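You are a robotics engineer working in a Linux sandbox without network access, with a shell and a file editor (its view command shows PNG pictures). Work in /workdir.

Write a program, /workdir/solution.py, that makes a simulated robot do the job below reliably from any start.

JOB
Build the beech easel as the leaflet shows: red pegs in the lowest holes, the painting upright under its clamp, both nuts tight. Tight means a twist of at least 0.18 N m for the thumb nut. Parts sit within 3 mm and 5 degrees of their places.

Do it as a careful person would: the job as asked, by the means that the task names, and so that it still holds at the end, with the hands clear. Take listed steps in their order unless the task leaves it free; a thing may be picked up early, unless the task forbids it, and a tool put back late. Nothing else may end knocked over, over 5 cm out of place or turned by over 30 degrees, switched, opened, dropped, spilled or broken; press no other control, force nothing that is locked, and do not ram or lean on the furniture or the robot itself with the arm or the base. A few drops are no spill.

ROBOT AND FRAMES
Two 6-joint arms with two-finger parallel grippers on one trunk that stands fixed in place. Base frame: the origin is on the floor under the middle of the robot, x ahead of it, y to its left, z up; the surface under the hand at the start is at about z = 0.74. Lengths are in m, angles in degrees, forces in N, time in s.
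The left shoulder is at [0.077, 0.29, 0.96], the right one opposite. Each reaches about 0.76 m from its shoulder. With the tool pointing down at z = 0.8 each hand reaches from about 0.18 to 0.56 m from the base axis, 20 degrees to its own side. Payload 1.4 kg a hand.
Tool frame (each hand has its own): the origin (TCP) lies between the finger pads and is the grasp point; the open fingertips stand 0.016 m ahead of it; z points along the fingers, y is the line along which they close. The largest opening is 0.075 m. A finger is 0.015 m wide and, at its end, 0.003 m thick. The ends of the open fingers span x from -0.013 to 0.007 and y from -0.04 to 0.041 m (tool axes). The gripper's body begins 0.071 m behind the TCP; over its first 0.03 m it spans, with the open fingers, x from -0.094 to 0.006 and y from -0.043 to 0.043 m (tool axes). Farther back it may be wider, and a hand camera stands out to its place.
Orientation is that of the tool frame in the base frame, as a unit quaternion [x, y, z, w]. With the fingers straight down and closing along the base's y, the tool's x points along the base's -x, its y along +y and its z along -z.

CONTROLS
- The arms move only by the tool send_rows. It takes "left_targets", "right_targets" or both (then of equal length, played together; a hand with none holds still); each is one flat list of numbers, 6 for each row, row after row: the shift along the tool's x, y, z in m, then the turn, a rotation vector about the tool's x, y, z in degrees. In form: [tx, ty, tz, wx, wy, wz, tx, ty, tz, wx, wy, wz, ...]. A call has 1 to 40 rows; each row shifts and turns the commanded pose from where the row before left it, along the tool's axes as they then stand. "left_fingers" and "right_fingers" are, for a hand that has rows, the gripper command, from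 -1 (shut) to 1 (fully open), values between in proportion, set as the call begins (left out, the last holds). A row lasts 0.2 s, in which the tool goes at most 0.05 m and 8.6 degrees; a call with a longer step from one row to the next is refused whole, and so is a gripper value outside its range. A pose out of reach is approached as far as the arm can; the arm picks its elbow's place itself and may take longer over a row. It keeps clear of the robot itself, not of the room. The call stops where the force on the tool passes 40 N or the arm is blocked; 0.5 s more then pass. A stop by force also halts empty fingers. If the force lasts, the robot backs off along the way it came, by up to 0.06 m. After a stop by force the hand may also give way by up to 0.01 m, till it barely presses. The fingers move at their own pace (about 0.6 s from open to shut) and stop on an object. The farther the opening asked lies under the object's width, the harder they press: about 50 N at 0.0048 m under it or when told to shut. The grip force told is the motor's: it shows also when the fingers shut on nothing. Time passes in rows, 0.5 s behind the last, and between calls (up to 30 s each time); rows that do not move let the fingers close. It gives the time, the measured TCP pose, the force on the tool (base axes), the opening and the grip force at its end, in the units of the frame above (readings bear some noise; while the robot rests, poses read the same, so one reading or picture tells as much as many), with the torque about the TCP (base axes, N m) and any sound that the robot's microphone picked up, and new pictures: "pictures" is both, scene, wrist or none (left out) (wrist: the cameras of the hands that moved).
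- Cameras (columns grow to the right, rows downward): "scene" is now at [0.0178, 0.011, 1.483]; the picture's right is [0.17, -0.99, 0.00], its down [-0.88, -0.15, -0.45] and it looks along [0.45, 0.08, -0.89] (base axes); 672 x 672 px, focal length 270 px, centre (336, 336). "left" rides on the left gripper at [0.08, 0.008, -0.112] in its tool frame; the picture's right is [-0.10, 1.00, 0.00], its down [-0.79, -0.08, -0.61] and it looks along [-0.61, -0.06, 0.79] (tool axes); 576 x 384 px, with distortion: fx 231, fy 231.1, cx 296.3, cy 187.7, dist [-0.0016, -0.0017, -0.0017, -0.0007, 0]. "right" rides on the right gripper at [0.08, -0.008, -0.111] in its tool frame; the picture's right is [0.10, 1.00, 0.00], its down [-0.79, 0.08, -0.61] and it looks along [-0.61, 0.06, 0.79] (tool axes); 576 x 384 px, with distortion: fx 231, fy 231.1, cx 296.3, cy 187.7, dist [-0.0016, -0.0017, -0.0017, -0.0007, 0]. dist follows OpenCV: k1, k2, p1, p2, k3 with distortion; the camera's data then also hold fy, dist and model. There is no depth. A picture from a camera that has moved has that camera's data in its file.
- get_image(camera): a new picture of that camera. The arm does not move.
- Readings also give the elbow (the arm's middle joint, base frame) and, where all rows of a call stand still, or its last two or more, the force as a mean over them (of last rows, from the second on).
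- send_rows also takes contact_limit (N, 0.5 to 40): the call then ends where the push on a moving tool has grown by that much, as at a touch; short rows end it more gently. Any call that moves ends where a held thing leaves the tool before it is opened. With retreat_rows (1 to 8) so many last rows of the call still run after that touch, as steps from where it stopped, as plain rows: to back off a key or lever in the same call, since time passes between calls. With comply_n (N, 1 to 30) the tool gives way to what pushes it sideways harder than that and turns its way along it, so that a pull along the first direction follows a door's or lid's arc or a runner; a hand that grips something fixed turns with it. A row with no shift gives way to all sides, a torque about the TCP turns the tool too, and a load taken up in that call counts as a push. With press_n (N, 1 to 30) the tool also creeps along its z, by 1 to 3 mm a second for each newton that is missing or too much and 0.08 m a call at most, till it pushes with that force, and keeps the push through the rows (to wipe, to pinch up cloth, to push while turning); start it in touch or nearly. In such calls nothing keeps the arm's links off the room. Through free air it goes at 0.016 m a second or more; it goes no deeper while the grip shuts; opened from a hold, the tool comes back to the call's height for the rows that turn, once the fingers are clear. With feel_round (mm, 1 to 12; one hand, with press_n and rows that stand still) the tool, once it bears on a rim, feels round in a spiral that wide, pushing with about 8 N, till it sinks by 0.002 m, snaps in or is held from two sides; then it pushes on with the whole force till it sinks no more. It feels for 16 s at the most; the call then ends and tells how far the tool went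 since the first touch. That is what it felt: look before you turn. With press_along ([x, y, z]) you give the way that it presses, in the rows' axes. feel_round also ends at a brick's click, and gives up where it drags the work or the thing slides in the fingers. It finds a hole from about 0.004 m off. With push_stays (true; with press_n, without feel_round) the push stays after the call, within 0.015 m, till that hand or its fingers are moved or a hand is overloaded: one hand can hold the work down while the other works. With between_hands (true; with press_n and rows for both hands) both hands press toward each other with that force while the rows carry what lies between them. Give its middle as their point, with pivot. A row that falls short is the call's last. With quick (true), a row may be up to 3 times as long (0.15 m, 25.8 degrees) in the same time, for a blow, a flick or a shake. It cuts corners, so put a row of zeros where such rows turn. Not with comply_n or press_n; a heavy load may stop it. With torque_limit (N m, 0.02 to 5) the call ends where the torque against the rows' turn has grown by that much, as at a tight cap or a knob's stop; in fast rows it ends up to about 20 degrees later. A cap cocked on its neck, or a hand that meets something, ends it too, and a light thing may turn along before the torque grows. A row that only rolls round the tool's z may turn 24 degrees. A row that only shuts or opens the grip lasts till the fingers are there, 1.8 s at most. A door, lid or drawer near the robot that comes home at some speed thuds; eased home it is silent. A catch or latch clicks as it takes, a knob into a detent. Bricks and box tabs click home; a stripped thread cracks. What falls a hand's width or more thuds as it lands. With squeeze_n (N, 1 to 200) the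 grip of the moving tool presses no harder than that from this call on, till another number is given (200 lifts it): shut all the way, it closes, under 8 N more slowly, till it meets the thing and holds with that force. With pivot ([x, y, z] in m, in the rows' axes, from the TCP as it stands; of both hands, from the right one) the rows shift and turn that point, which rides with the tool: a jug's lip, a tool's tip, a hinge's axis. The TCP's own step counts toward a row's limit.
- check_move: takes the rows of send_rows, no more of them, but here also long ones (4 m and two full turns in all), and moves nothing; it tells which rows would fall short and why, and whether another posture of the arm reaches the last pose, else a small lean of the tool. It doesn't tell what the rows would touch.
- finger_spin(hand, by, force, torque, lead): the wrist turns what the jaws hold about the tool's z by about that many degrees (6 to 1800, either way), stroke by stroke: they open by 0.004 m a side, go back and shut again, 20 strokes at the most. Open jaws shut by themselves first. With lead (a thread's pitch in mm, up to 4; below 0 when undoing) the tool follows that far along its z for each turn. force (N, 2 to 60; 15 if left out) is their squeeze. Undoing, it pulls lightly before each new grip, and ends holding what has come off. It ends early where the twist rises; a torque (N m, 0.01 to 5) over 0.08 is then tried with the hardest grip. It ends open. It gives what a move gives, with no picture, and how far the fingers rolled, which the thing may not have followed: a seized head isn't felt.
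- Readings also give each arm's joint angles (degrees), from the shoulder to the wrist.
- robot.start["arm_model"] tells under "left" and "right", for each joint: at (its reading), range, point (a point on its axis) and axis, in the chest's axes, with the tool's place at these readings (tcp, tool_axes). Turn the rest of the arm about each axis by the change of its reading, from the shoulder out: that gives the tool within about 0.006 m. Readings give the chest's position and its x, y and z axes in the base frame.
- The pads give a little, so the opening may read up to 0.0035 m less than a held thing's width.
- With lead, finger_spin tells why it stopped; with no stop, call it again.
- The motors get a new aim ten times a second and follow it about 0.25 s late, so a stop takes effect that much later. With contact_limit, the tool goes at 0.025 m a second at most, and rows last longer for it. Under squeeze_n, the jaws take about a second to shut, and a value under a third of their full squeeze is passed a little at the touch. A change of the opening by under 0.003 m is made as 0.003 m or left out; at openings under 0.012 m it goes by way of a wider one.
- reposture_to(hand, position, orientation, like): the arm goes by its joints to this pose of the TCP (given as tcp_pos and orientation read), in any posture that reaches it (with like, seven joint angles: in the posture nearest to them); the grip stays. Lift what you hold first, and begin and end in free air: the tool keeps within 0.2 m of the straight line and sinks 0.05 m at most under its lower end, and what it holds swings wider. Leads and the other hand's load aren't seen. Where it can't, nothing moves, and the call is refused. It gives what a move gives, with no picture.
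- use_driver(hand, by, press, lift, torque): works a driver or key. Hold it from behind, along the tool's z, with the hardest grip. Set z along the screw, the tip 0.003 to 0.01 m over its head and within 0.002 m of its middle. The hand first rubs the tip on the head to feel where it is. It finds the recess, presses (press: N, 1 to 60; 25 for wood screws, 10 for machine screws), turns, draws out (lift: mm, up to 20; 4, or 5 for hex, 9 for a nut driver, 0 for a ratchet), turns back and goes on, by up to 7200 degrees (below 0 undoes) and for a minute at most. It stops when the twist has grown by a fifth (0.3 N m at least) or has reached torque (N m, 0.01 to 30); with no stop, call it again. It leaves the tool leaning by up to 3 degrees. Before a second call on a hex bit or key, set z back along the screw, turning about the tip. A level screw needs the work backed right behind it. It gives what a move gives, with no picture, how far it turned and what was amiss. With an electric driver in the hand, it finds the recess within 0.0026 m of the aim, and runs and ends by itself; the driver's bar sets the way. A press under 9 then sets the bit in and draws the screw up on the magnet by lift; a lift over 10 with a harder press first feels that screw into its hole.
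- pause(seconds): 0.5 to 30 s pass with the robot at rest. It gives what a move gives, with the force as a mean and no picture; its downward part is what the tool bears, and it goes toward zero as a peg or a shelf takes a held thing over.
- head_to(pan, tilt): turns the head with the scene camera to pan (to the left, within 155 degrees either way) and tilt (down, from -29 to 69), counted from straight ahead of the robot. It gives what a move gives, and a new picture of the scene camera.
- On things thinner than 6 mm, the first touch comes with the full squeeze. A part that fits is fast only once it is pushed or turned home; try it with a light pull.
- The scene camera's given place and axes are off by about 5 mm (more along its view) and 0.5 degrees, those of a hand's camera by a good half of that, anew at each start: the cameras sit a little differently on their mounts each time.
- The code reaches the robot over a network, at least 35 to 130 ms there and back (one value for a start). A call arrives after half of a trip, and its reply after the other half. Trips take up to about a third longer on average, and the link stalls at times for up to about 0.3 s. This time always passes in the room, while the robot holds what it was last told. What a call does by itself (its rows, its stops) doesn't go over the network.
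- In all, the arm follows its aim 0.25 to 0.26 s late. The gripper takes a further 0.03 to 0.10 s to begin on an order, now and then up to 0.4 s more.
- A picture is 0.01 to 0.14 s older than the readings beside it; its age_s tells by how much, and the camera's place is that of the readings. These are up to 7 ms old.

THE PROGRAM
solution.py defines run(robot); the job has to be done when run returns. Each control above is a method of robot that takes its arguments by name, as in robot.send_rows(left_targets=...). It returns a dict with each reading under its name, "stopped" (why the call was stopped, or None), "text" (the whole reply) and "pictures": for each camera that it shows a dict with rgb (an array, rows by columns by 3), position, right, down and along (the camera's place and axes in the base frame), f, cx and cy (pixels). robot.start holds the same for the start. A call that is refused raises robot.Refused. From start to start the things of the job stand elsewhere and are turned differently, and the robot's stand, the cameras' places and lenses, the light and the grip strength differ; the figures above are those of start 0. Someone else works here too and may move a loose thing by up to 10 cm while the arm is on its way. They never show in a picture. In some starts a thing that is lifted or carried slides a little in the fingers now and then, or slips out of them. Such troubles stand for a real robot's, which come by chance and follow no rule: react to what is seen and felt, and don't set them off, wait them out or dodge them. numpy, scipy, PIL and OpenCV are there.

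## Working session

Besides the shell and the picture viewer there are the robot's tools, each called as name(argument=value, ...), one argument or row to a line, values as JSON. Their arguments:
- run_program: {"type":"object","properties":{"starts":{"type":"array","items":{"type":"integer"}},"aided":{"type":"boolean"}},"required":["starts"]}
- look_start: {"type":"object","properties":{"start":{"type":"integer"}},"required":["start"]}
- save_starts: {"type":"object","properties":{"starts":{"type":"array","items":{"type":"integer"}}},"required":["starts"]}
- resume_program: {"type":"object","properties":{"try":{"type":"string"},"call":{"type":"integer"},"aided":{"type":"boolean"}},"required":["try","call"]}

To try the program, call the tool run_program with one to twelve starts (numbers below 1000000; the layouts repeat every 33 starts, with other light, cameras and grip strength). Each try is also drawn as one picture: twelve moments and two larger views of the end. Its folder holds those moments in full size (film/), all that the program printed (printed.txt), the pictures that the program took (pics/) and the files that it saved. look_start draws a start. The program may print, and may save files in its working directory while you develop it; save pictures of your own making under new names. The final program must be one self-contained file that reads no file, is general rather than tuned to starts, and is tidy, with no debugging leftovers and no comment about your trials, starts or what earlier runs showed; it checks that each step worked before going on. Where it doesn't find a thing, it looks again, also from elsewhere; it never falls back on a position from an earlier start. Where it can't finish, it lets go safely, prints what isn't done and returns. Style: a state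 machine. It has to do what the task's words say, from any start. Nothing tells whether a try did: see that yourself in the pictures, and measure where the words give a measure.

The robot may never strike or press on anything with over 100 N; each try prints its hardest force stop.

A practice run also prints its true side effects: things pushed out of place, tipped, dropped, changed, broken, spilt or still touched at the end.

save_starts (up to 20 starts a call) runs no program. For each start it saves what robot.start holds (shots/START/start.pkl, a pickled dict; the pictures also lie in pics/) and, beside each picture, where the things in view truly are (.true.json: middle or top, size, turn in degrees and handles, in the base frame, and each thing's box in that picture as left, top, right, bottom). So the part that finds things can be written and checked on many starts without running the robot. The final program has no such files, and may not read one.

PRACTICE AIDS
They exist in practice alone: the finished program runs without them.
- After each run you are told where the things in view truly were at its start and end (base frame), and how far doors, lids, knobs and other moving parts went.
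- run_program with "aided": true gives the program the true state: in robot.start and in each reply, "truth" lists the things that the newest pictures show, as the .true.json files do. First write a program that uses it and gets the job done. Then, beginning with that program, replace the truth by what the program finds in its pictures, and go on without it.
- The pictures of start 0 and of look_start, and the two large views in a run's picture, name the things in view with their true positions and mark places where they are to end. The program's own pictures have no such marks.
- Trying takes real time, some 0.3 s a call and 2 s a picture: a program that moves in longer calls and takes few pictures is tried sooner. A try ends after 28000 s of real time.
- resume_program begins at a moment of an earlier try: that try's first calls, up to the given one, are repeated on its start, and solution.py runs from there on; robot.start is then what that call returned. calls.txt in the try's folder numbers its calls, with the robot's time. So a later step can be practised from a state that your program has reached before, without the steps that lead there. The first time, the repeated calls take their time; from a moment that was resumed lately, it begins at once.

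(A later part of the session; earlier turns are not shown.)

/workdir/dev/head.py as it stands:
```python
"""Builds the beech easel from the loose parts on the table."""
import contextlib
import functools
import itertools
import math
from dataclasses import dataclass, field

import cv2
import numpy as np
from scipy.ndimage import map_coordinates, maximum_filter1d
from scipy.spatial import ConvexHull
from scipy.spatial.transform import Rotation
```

```bash
cd /workdir/dev; wc -l head.py kin.py shapes.py parts.py eye.py belief.py space.py world.py finder.py grasps.py routes.py planner.py arms.py builder.py; cat builder.py
```

```text
    13 head.py
   155 kin.py
   135 shapes.py
   165 parts.py
   149 eye.py
   193 belief.py
   190 space.py
   143 world.py
   269 finder.py
   116 grasps.py
   125 routes.py
   419 planner.py
   176 arms.py
   559 builder.py
  2807 total

# ---------------------------------------------------------------- the job, as a state machine

class Builder:
    """Each state is a method that does one step and gives the next state."""
    MOST_STEPS, MOST_TROUBLES = 1500, 16

    def __init__(self, robot):
        self.world = World(robot.start)
        self.arms, self.planner, self.finder = Arms(robot, self.world), Planner(self.world), Finder(self.world)
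        self.start, self.move, self.state, self.troubles = robot.start, None, self.survey, 0
        self.route, self.engaged, self.repeats, self.flaws = [], False, 0, []

    def run(self):
        for count in itertools.count():
            if count == self.MOST_STEPS:
                self.state = self.give_up
            self.step()
            if self.state is None:
                return

    def step(self):
        try:
            self.state = self.state()
        except Trouble as trouble:
            print(f'Trouble: {trouble}.')
            self.troubles += 1
            self.state = self.recover if self.troubles < self.MOST_TROUBLES else self.give_up

    # -------- helpers

    def look(self, reply, camera):
        """Learns from the picture in a reply, and notes the loose parts that are not where they were."""
        picture = Picture(reply['pictures'][camera])
        support = self.world.look(picture, camera)
        doubtful = [part for part, share in support.items() if self.world.free(part) and share < 0.4]
        if doubtful:
            self.finder.check(picture, camera, doubtful)
        return picture

    def watch(self, reply):
        """Learns from the working hand's picture in a reply, and from one of the hand that looks on."""
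        other = OTHER[self.move.hand]
        self.look(reply, self.move.hand)
        if self.move.watched:
            self.look(self.arms.robot.get_image(camera=other), other)

    def scan(self, reply, camera):
        """Looks, and tries to find the lost parts in the same picture."""
        picture = self.look(reply, camera)
        if camera == 'scene':
            self.finder.check(picture, camera, [part for part in self.world.parts if part.loose()], strict=True)
        while self.finder.lost() and self.finder.find(picture, camera):
            self.world.look(picture, camera)
        return picture

    def overview(self):
        for hand in HANDS:
            self.park(hand)
        reply = self.arms.call('head_to', pan=0, tilt=58)
        self.world.aim_head(Picture(reply['pictures']['scene']))
        return self.scan(reply, 'scene')

    def space(self, hand, opening=None):
        world, held = self.world, self.world.held(hand)
        load = carried(held.local(), part_balls(held.kind)) if held else None
        other, its = whole_arm(OTHER[hand], world.tools[OTHER[hand]].angles()), world.held(OTHER[hand])
        obstacles = self.planner.obstacles().add_part(its.kind, its.pose()) if its else self.planner.obstacles()
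        return Space(hand, opening or world.opening[hand], obstacles, load, other)

    def park(self, hand):
        if np.abs(self.world.tools[hand].angles() - parked(hand)).max() > 8:
            self.arms.travel(hand, self.space(hand), parked(hand))

    def reach(self, hand, pose, stand_off, opening=None):
        """Travels to the first of some steps back from a pose that is free and within reach."""
        space, tool = self.space(hand, opening), self.world.tools[hand]
        q = ik(hand, np.array([back(pose) for back in stand_off] + [pose]))
        good = joint_margin(q - tool.offset()) > 2
        good[good] = space.clearance(q[good]) > 0.012
        return self.arms.travel(hand, space, q[good.argmax() if good.any() else -1], opening=opening, pictures='wrist')

    # -------- states

    def survey(self):
        for hand in HANDS:
            self.world.fit(Picture(self.start['pictures'][hand]), hand, [self.world.tools[hand]]).accept()
            self.arms.rebase(hand)
        self.start = None
        self.finder.map_table(self.overview())
        return self.search if self.finder.lost() else self.settle_site

    def settle_site(self):
        if not self.planner.choose_site():
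            raise Trouble('there is no place within reach to build the easel')
        return self.choose

    def search(self):
        """Looks for the lost parts from the head, then from the hands, nearest to where they were last first."""
        if self.planner.site is not None:
            self.overview()
        views = [(hand, q) for hand in HANDS for q in lookouts(hand)]
        while self.finder.lost() and views:
            last = self.finder.lost()[0].nominal[:3, 3] * [1, 1, 0]
            hand, q = views.pop(int(np.argmin([norm(fk(*view)[:3, 3] - last) for view in views])))
            self.park(OTHER[hand])
            if self.space(hand).clearance(q[None])[0] > 0.02:
                self.scan(self.arms.travel(hand, self.space(hand), q, pictures='wrist'), hand)
        if self.finder.lost():
            for part in self.finder.lost():
                part.upset = True
            raise Trouble(f'the {self.finder.lost()[0].kind.name} is not to be seen')
        if self.planner.site is None:
            self.finder.map_table(self.overview())
            return self.settle_site
        return self.choose

    def choose(self):
        kind = next((kind for kind in KINDS.values() if self.planner.open_seats(kind)), None)
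        if kind is None:
            return self.finish
        if self.finder.lost():
            return self.search
        self.move = self.planner.next_move(kind)
        if self.move is None:
            raise Trouble(f'no way to take the {kind.name}')
        self.park(OTHER[self.move.hand])
        return self.approach

    def approach(self):
        """Brings the open hand over the part; plans anew if the part is not as expected."""
        move, hand, part = self.move, self.move.hand, self.move.part
        planned = self.grip_pose()
        reply = self.reach(hand, planned @ shift(z=-move.grasp.overlap - 0.012),
                           [lambda T: shift(z=0.04) @ T @ shift(z=-0.01), lambda T: shift(z=0.02) @ T], self.opening(0))
        for close in (False, True):
            if close:
                reply = self.arms.glide(hand, self.grip_pose() @ shift(z=-move.grasp.overlap - 0.012), pictures='wrist')
            picture = self.look(reply, hand)
            if part.found:
                self.finder.check(picture, hand, [part], strict=not close)
            if self.finder.lost():
                self.scan(reply, hand)
            distance, angle = gap(self.grip_pose(), planned)
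            if self.finder.lost() or distance > 0.03 or angle > 8:
                return self.choose
        move.origin = part.pose() @ move.swing
        return self.rake if move.raked else self.take

    def opening(self, which):
        """The opening for taking (0) or leaving (1) the part."""
        return float(min(self.move.grasp.width + self.move.slack[which], FULL_OPENING))

    def grip_pose(self):
        return self.move.part.pose() @ self.move.swing @ self.move.grasp.poses

    def empty(self):
        return self.world.opening[self.move.hand] < self.move.grasp.width - 0.005

    def close_on(self, slack):
        """Puts the fingers round the part and shuts them; tells whether they got there."""
        move, hand, part = self.move, self.move.hand, self.move.part
        tool, grip = self.world.tools[hand], self.grip_pose()
        before = grip @ shift(z=-move.grasp.overlap - 0.005)
        if slack < 0.02:
            self.arms.settle(hand, before, within(grip, (4, slack / MM / 10, 4), 3), tries=3)
        self.arms.glide(hand, before, grip, stride=0.008)
        self.arms.settle(hand, grip, within(grip, (1.5, 1.5, 1.0), 1.5))
        error = twist(grip, tool.pose()) * [1, 0, 1, 0, 1, 0]
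        if norm(error[:3]) > 0.006:
            self.arms.glide(hand, tool.pose() @ shift(z=-0.015), learn=False)
            self.arms.learned[hand][:] = 0
            return False
        self.arms.grip(hand, 0.0, squeeze_n=part.kind.squeeze)
        if self.empty():
            part.lose()
        if self.empty() or self.world.opening[hand] > move.grasp.width + 0.002:
            raise Trouble(f'the {part.kind.name} is not rightly between the fingers')
        doubt = spread((1.2, part.kind.give, 1.2), (2.2 * part.kind.give, 2.0, 1.5 * part.kind.give))
        part.fix(tool, inv(move.grasp.poses @ twisted(error)), doubt, np.zeros(3))
        part.seat = None
        return True

    def take(self):
        move, hand, part = self.move, self.move.hand, self.move.part
        if not self.close_on(move.slack[0]):
            move.misses += 1
            part.stir(part.play())
            if move.misses > 1:
                raise Trouble(f'the fingers do not get round the {part.kind.name}')
            return self.approach
        self.look(self.arms.glide(hand, shift(z=Planner.LIFT) @ self.world.tools[hand].pose(), pictures='wrist'), hand)
        return self.lay if move.seat is None or part is self.world.sill else self.offer

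    def rake(self):
        """Lays the shut fingers over the part and draws it along the table."""
        move, hand, part = self.move, self.move.hand, self.move.part
        over, pull = self.grip_pose(), at(move.target[:3, 3] - move.origin[:3, 3])
        self.arms.glide(hand, shift(z=0.004) @ over, stride=0.008)
        self.arms.settle(hand, over, within(SAME, 2, 3), tries=2)
        low = shift(z=-0.006) @ over
        way = ik(hand, np.vstack([line(over, low, 0.002), line(low, pull @ low, 0.004)]))
        press = self.arms.beyond(hand, way[0], -2.5 * UP)
        self.arms.follow(hand, way + press * np.minimum(np.arange(len(way)) / 4, 1)[:, None], learn=False)
        self.arms.glide(hand, shift(z=0.03) @ pull @ over)
        part.lay(move.target, on_table(10, 10))
        part.found, part.moves = False, part.moves + 1
        return self.search

    def target(self):
        move = self.move
        return move.target if move.seat is None else self.planner.easel() @ move.target

    def holding_at(self, pose):
        """The tool's pose that puts the held part at a pose."""
        return pose @ inv(self.move.part.local())

    def lay(self):
        move, hand, part = self.move, self.move.hand, self.move.part
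        self.look(self.reach(hand, self.holding_at(shift(z=0.02) @ self.target()), [lambda T: shift(z=0.015) @ T]), hand)
        self.arms.glide(hand, *[self.holding_at(shift(z=z) @ self.target()) for z in (0.01, -0.002)], stride=0.006, learn=False)
        T = part.pose()
        level = at(T[:3, 3] * [1, 1, 0]) @ rz(heading((T @ inv(self.target()))[:3, 0])) @ at(self.target()[:3, 3] * [-1, -1, 0]) @ self.target()
        if move.seat is None:
            part.lay(level, on_table(1.5, 1.5))
            part.moves += 1
        else:
            part.lay(level @ inv(move.target), on_table(1.5, 1.5))
            part.seat = move.seat
        return self.release

    def socket(self):
        """The easel's frame, shifted as the parts that are to take the held one stand."""
        move, easel = self.move, self.planner.easel()
        kind, seat = move.part.kind, move.part.kind.seats[move.seat]
        point = apply(seat, kind.mouth - kind.way_in * kind.entry * (len(self.route) > 0))
        places = [apply(part.pose() @ inv(part.nominal), point) for part in self.world.parts
                  if part.kind.name == kind.taker and (len(kind.seats) == 1 or part.seat == move.seat)]
        return at(np.mean(places, 0) - apply(easel, point)) @ easel if places else easel

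    def stance(self, easel, corner, step):
        """The tool's pose for a step of a route."""
        return self.holding_at(easel @ displacement(self.move.part.kind.seats[self.move.seat], corner, step) @ self.move.target)

    def point(self, corner):
        """Where a corner of the held part is."""
        move = self.move
        return apply(move.part.pose() @ inv(move.target) @ move.part.kind.seats[move.seat], corner * MM)

    def offset(self, easel, corner):
        """How far a corner of the held part is from its place (mm)."""
        return apply(inv(easel @ self.move.part.kind.seats[self.move.seat]), self.point(corner)) / MM - corner

    def height(self, corner=None):
        """How far the held part, or a corner of it, still has to go in (mm)."""
        kind = self.move.part.kind
        return np.max(-self.offset(self.socket(), kind.mouths / MM if corner is None else corner) @ kind.way_in)

    def reach_step(self, easel, corner, step):
        hand, way, wall = self.move.hand, np.abs(self.move.part.kind.way_in), np.abs(step.wall)
        options = {'squeeze_n': step.squeeze} if step.squeeze else {}
        tolerance = within(easel, 0.35 + 0.5 * way, 2) if step.fine else within(easel, 0.9 - 0.3 * way + 0.5 * wall, (2, 2, 0.7))
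        if step.dip:
            self.arms.dip(hand, self.point(corner), (self.offset(easel, corner) - step.offset)[2] * MM)
        else:
            self.arms.settle(hand, self.stance(easel, corner, step), tolerance, self.point(corner), step.tries, **options)
        self.note(easel, corner, step)

    def note(self, easel, corner, step):
        pass

    def offer(self):
        """Chooses a route that the arm can follow and brings the part to its beginning."""
        move, hand, kind = self.move, self.move.hand, self.move.part.kind
        tool, easel, routes, costs = self.world.tools[hand], self.planner.easel(), routes_of(kind.name, move.seat), []
        space = Space(hand, self.world.opening[hand], self.planner.obstacles())
        for k, route in enumerate(routes):
            poses = np.array([self.stance(easel, stage.corner, step) for stage in route for step in stage.steps])
            cost = reach_cost(hand, poses, tool.offset())
            if np.isfinite(cost):
                cost += room_cost(space.clearance(ik(hand, poses)).min() + 0.003)
            lever = norm(self.point(route[0].corner) - tool.pose()[:3, 3])
            costs.append(min(cost, 50) + 3 * move.tried.count(k) + lever / 0.004 + 0.1 * k)
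        move.tried.append(int(np.argmin(costs)))
        self.route, self.engaged, self.repeats = list(routes[move.tried[-1]]), False, 0
        back = [at(-easel[:3, :3] @ kind.way_in * distance) for distance in (0.025, 0.012, 0.004)]
        if len(move.tried) > 1:
            return self.align
        if kind.name == 'painting':
            back = [at(easel[:3, :3] @ [0, -0.022, 0.02])] + back
        first = self.stance(easel, self.route[0].corner, self.route[0].steps[0])
        self.look(self.reach(hand, first, [lambda T, step=step: step @ T for step in back]), hand)
        return self.look_on

    def look_on(self):
        """Brings the free hand's camera to where it sees the joint from a second side."""
        move, hand, other, kind = self.move, self.move.hand, OTHER[self.move.hand], self.move.part.kind
        easel, seated = self.planner.easel(), self.holding_at(self.target())
        poses = [self.stance(easel, stage.corner, step) for route in routes_of(kind.name, move.seat)[:4]
                 for stage in route for step in stage.steps]
        poses += [self.world.tools[hand].pose(), seated, seated @ shift(z=-0.04), at(-easel[:3, :3] @ kind.way_in * kind.entry / 2) @ seated]
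        if kind.name == 'nut':
            poses += list(about(self.target()[:3, 3], rz(np.arange(-200, 60, 20))) @ seated)
        busy = np.vstack([whole_arm(hand, q) for q in ik(hand, np.array(poses)) if np.isfinite(q).all()])
        busy = busy[np.unique(np.round(busy / 0.02), axis=0, return_index=True)[1]]
        points = apply(easel @ kind.seats[move.seat], kind.mouths - kind.way_in * (kind.entry + 0.003))
        goal = self.planner.vantage(other, points, busy, easel[:3, 0] * (kind.name == 'painting'))
        if goal is not None:
            self.look(self.arms.travel(other, self.space(other), goal, pictures='wrist'), other)
            move.watched = True
        return self.align

    def align(self):
        hand, kind, stage = self.move.hand, self.move.part.kind, self.route[0]
        if not self.world.sill.found:
            raise Trouble('the sill is not where it was laid')
        self.arms.rebase(hand)
        easel = self.socket()
        above = at(-easel[:3, :3] @ kind.way_in * (0 if self.engaged else 0.004)) @ self.stance(easel, stage.corner, stage.steps[0])
        self.watch(self.arms.glide(hand, above, stride=0.004, swing=1.5, pictures='wrist'))
        return self.insert

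    def insert(self):
        hand, stage, start = self.move.hand, self.route[0], self.socket()
        easel, learned = start, self.arms.learned[hand].copy()
        for step in stage.steps:
            self.reach_step(easel, stage.corner, step)
            if step.fine:
                self.watch(self.arms.robot.get_image(camera=hand))
                start = easel = self.socket()
                self.reach_step(easel, stage.corner, step)
            beyond = np.clip(self.offset(easel, stage.corner) * step.wall - 0.5, -1.5, 8)
            easel = easel @ at(beyond * step.wall * MM)
        self.arms.learned[hand] = learned
        self.world.jolt(easel[:3, 3] - start[:3, 3])
        self.watch(self.arms.grip(hand, 0.0, squeeze_n=self.move.part.kind.squeeze, pictures='wrist'))
        self.note(self.socket(), stage.corner, None)
        if self.height(stage.corner if stage.alone else None) < stage.below:
            self.route, self.engaged, self.repeats = self.route[1:], True, 0
            return self.align if self.route else self.screw if self.move.part.kind.name == 'nut' else self.slide
        self.repeats += 1
        return self.align if self.engaged and self.repeats < 5 else self.withdraw

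    def slide(self):
        """Takes a part down the uprights a short stretch at a time, and eases it back where it binds."""
        hand, kind, before = self.move.hand, self.move.part.kind, self.height()
        if before < 22:
            return self.seat
        easel, mouth = self.socket(), kind.mouth / MM
        stretch = 12 if kind.entry / MM - before < 45 or before < 45 or self.repeats else 22
        here, goal = [Step(-kind.way_in * height) for height in (before + 3 * (self.repeats > 0), before - stretch)]
        self.reach_step(easel, mouth, here)
        reply = self.arms.glide(hand, self.stance(easel, mouth, goal), stride=0.004, learn=False, pictures='wrist')
        self.world.jolt(NIL)
        self.watch(reply)
        self.note(self.socket(), mouth, None)
        self.repeats = 0 if self.height() < before - 0.5 * stretch else self.repeats + 1
        return self.slide if self.repeats < 6 else self.let_go

    def seat(self):
        """Takes the entered part the rest of the way."""
        move, hand, part = self.move, self.move.hand, self.move.part
        mouth = part.kind.mouth / MM
        for push in (1.0, 2.5, 4.0):
            easel = self.socket()
            reply = self.arms.lean(hand, self.stance(easel, mouth, HOME.get(part.kind.name, Step(NIL))), self.point(mouth),
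                                   easel[:3, :3] @ part.kind.way_in * push, pictures='wrist')
            self.world.jolt(NIL)
            self.watch(reply)
            self.note(self.socket(), mouth, None)
            if self.height() < 1.8:
                part.fix(self.world.sill, move.target, part.kind.play, apply(move.target, part.kind.mouth))
                part.seat = move.seat
                return self.release
        return self.let_go

    def let_go(self):
        """Leaves a part that has entered but is not home to find its own way."""
        move, part, sill = self.move, self.move.part, self.world.sill
        sinks = np.abs(part.kind.way_in) * min(self.height(), 6)
        part.fix(sill, inv(sill.pose()) @ part.pose(), spread(1.5 + sinks, 1.5))
        part.seat = move.seat
        return self.release

    def arc(self, turn, height, stride):
        """Joint angles that take the hand round the stud by up to so much, as far as there is room."""
        move, hand, easel = self.move, self.move.hand, self.socket()
        tool, angles = self.world.tools[hand], steps(0, turn, stride)
        lag = heading((inv(easel) @ tool.pose())[:3, 1]) - heading((move.target @ move.grasp.poses)[:3, 1])
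        move.target = move.target @ rz(lag)
        heights = shift(z=(height + PITCH * np.minimum(angles, 0) / 360) * MM)
        q = ik(hand, easel @ heights @ move.target @ rz(angles) @ move.grasp.poses)
        other = whole_arm(OTHER[hand], self.world.tools[OTHER[hand]].angles())
        good = joint_margin(q - tool.offset()) > 4
        if good.any():
            good[good] = Space(hand, 0.04, self.planner.obstacles([move.part]), other=other).clearance(q[good]) > -0.002
        count = int(np.argmin(np.r_[True, good[1:], False]))
        move.target = move.target @ rz(angles[count - 1])
        return q[:count], abs(angles[count - 1])

    def nearly_down(self):
        return min(self.height(), THREAD - PITCH * self.move.turned / 360) < 0.75

    def screw(self):
        """One stroke. Near the thread's end it goes in short steps and presses, so that the easel does not turn along."""
        move, hand, late = self.move, self.move.hand, self.nearly_down()
        self.arms.grip(hand, 0.0, squeeze_n=60 if late else 12)
        if self.empty():
            raise Trouble('the nut is not on its stud')
        way, angle = self.arc(-200, self.height(), 4 if late else 7.5)
        way, move.turned = np.vstack([way[:1], way[:1], way]), move.turned + angle
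        aims = np.array(self.arms.lead(hand, way)[0])
        push = np.array([self.arms.beyond(hand, q, -UP * min(k + 1, 3) / 3) for k, q in enumerate(way)])
        for rows in np.array_split(np.arange(len(way)), len(way) // 3 if late else 1):
            reply = self.arms.send(hand, aims[rows] + push[rows] * (14 + 4 * move.loaded if late else 3))
            twist_felt = reply[hand + '_wrist_torque'][2]
            move.loaded = move.loaded + 1 if twist_felt > 0.18 else 0
            self.tell(reply, late)
            if twist_felt > TIGHT or move.loaded > 3:
                return self.tight
        if move.turned > 3600 or angle < 20:
            raise Trouble('the nut does not run down')
        return self.regrip

    def tell(self, reply, late):
        pass

    def regrip(self):
        """Lets go of the nut and turns the hand back for the next stroke."""
        move, hand, part = self.move, self.move.hand, self.move.part
        tool, height = self.world.tools[hand], float(np.clip(self.height(), 0, 6))
        self.arms.relax(hand)
        part.fix(self.world.sill, shift(z=height * MM) @ move.target, spread((1.5, 1.5, 0.8), (0.5, 0.5, 0)))
        part.seat = move.seat
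        self.world.jolt(NIL)
        self.arms.grip(hand, move.grasp.width + 0.013)
        self.watch(self.arms.follow(hand, self.arc(200, height, 7.5)[0], pictures='wrist'))
        seated = self.socket() @ shift(z=float(np.clip(self.height(), 0, 6)) * MM) @ move.target
        self.arms.settle(hand, seated @ move.grasp.poses, within(seated, 1.2, 1.5), tries=2)
        part.fix(tool, inv(tool.pose()) @ seated, spread((1, 0.3, 0.7), (0.5, 0.5, 0)))
        part.seat = None
        return self.screw

    def tight(self):
        move, part = self.move, self.move.part
        move.tight, move.loaded = self.height() < 1.5, 0
        self.world.swivel(self.point(NIL), 6)
        if not move.tight:
            return self.let_go
        part.fix(self.world.sill, move.target, part.kind.play)
        part.seat = move.seat
        return self.release

    def withdraw(self):
        hand, kind, easel = self.move.hand, self.move.part.kind, self.socket()
        rise = kind.entry + 0.01 - self.height() * MM
        self.arms.glide(hand, at(-easel[:3, :3] @ kind.way_in * rise) @ self.world.tools[hand].pose(), stride=0.004, learn=False)
        if len(self.move.tried) >= max(6, 2 * len(routes_of(kind.name, self.move.seat))):
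            raise Trouble(f'the {kind.name} does not go in')
        return self.offer

    def release(self):
        move, hand = self.move, self.move.hand
        tool = self.world.tools[hand]
        self.arms.relax(hand)
        self.arms.grip(hand, self.opening(1))
        reply = self.arms.glide(hand, tool.pose() @ shift(z=-move.grasp.overlap - 0.008), stride=0.01, pictures='wrist')
        self.look(reply, hand)
        return self.choose if move.seat is None or move.part is self.world.sill else self.check

    def check(self):
        """Goes on if the part that was let go sits in its place."""
        move, part = self.move, self.move.part
        if move.watched:
            self.look(self.arms.robot.get_image(camera=OTHER[move.hand]), OTHER[move.hand])
        seen = self.world.support.get(part, 1) > 0.2
        if not seen and part.kind.entry > 0.05:
            part.fix(self.world.sill, move.target, 2 * part.kind.play, apply(move.target, part.kind.mouth))
        if part.in_place(move.target) and (move.tight if part.kind.name == 'nut' else seen or move.retakes):
            return self.choose
        move.retakes += 1
        if move.retakes > 3:
            self.flaws.append(f'{part.kind.name} (does not sit right)')
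            return self.choose if self.height() < 5 else self.give_up
        return self.retake

    def retake(self):
        """Takes hold again of a part that is in its seat but not in its place."""
        move, kind = self.move, self.move.part.kind
        move.swing = SAME
        if not self.close_on(move.slack[1]):
            return self.release
        self.watch(self.arms.robot.get_image(camera=move.hand))
        self.route, self.repeats = [], 0
        if self.height() > routes_of(kind.name, move.seat)[0][-1].below:
            return self.withdraw
        if kind.name == 'nut':
            return self.screw
        return self.slide if kind.entry > 0.05 or move.retakes == 1 and kind.name != 'painting' else self.withdraw

    def entered(self):
        """Whether the held part is so far into its seat that it would stay there."""
        kind = self.move.part.kind
        if not self.move.tried or not self.world.sill.found:
            return False
        sideways = self.offset(self.socket(), kind.mouth / MM) * (1 - np.abs(kind.way_in))
        return self.height() < kind.entry / MM - 4 and norm(sideways) < 5

    def recover(self):
        """Frees the hand after trouble: a part that is still held is laid back where it came from."""
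        move = self.move
        if move is None:
            return self.search
        hand, part = move.hand, move.part
        tool = self.world.tools[hand]
        self.arms.rebase(hand)
        if self.world.held(hand) and self.entered():
            return self.let_go
        if self.world.held(hand) and not self.empty():
            self.planner.failed.append((hand, move.origin @ move.grasp.poses))
            back = -self.planner.easel()[:3, :3] @ part.kind.way_in if move.tried else UP
            self.look(self.arms.glide(hand, at(0.02 * back) @ tool.pose(), stride=0.004, pictures='wrist'), hand)
            move.target, move.seat, move.slack, move.tried = move.origin, None, (move.slack[0],) * 2, []
            return self.lay
        if self.world.held(hand):
            part.lose()
        elif part.seat is None:
            self.planner.failed.append((hand, self.grip_pose()))
        self.arms.grip(hand, self.opening(0))
        if self.space(hand).clearance(tool.angles()[None])[0] < 0.008:
            self.arms.glide(hand, tool.pose() @ shift(z=-0.03))
        self.move = None
        return self.search

    def finish(self):
        self.overview()
        return self.report

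    def give_up(self):
        """Sets down what is held as well as can be, and takes the hands away."""
        with contextlib.suppress(Trouble):
            state = self.recover() if any(map(self.world.held, HANDS)) else None
            while state in (self.lay, self.let_go, self.release):
                state = state()
        for hand in HANDS:
            with contextlib.suppress(Trouble):
                if self.world.held(hand):
                    self.world.held(hand).lose()
                    self.arms.grip(hand, FULL_OPENING)
                self.park(hand)
        return self.report

    def report(self):
        undone = [part.kind.name for part in self.world.parts if part.seat is None] + self.flaws
        print(f'Not done: {", ".join(undone)}.' if undone else 'Done: the easel is built.')


def run(robot):
    Builder(robot).run()
```

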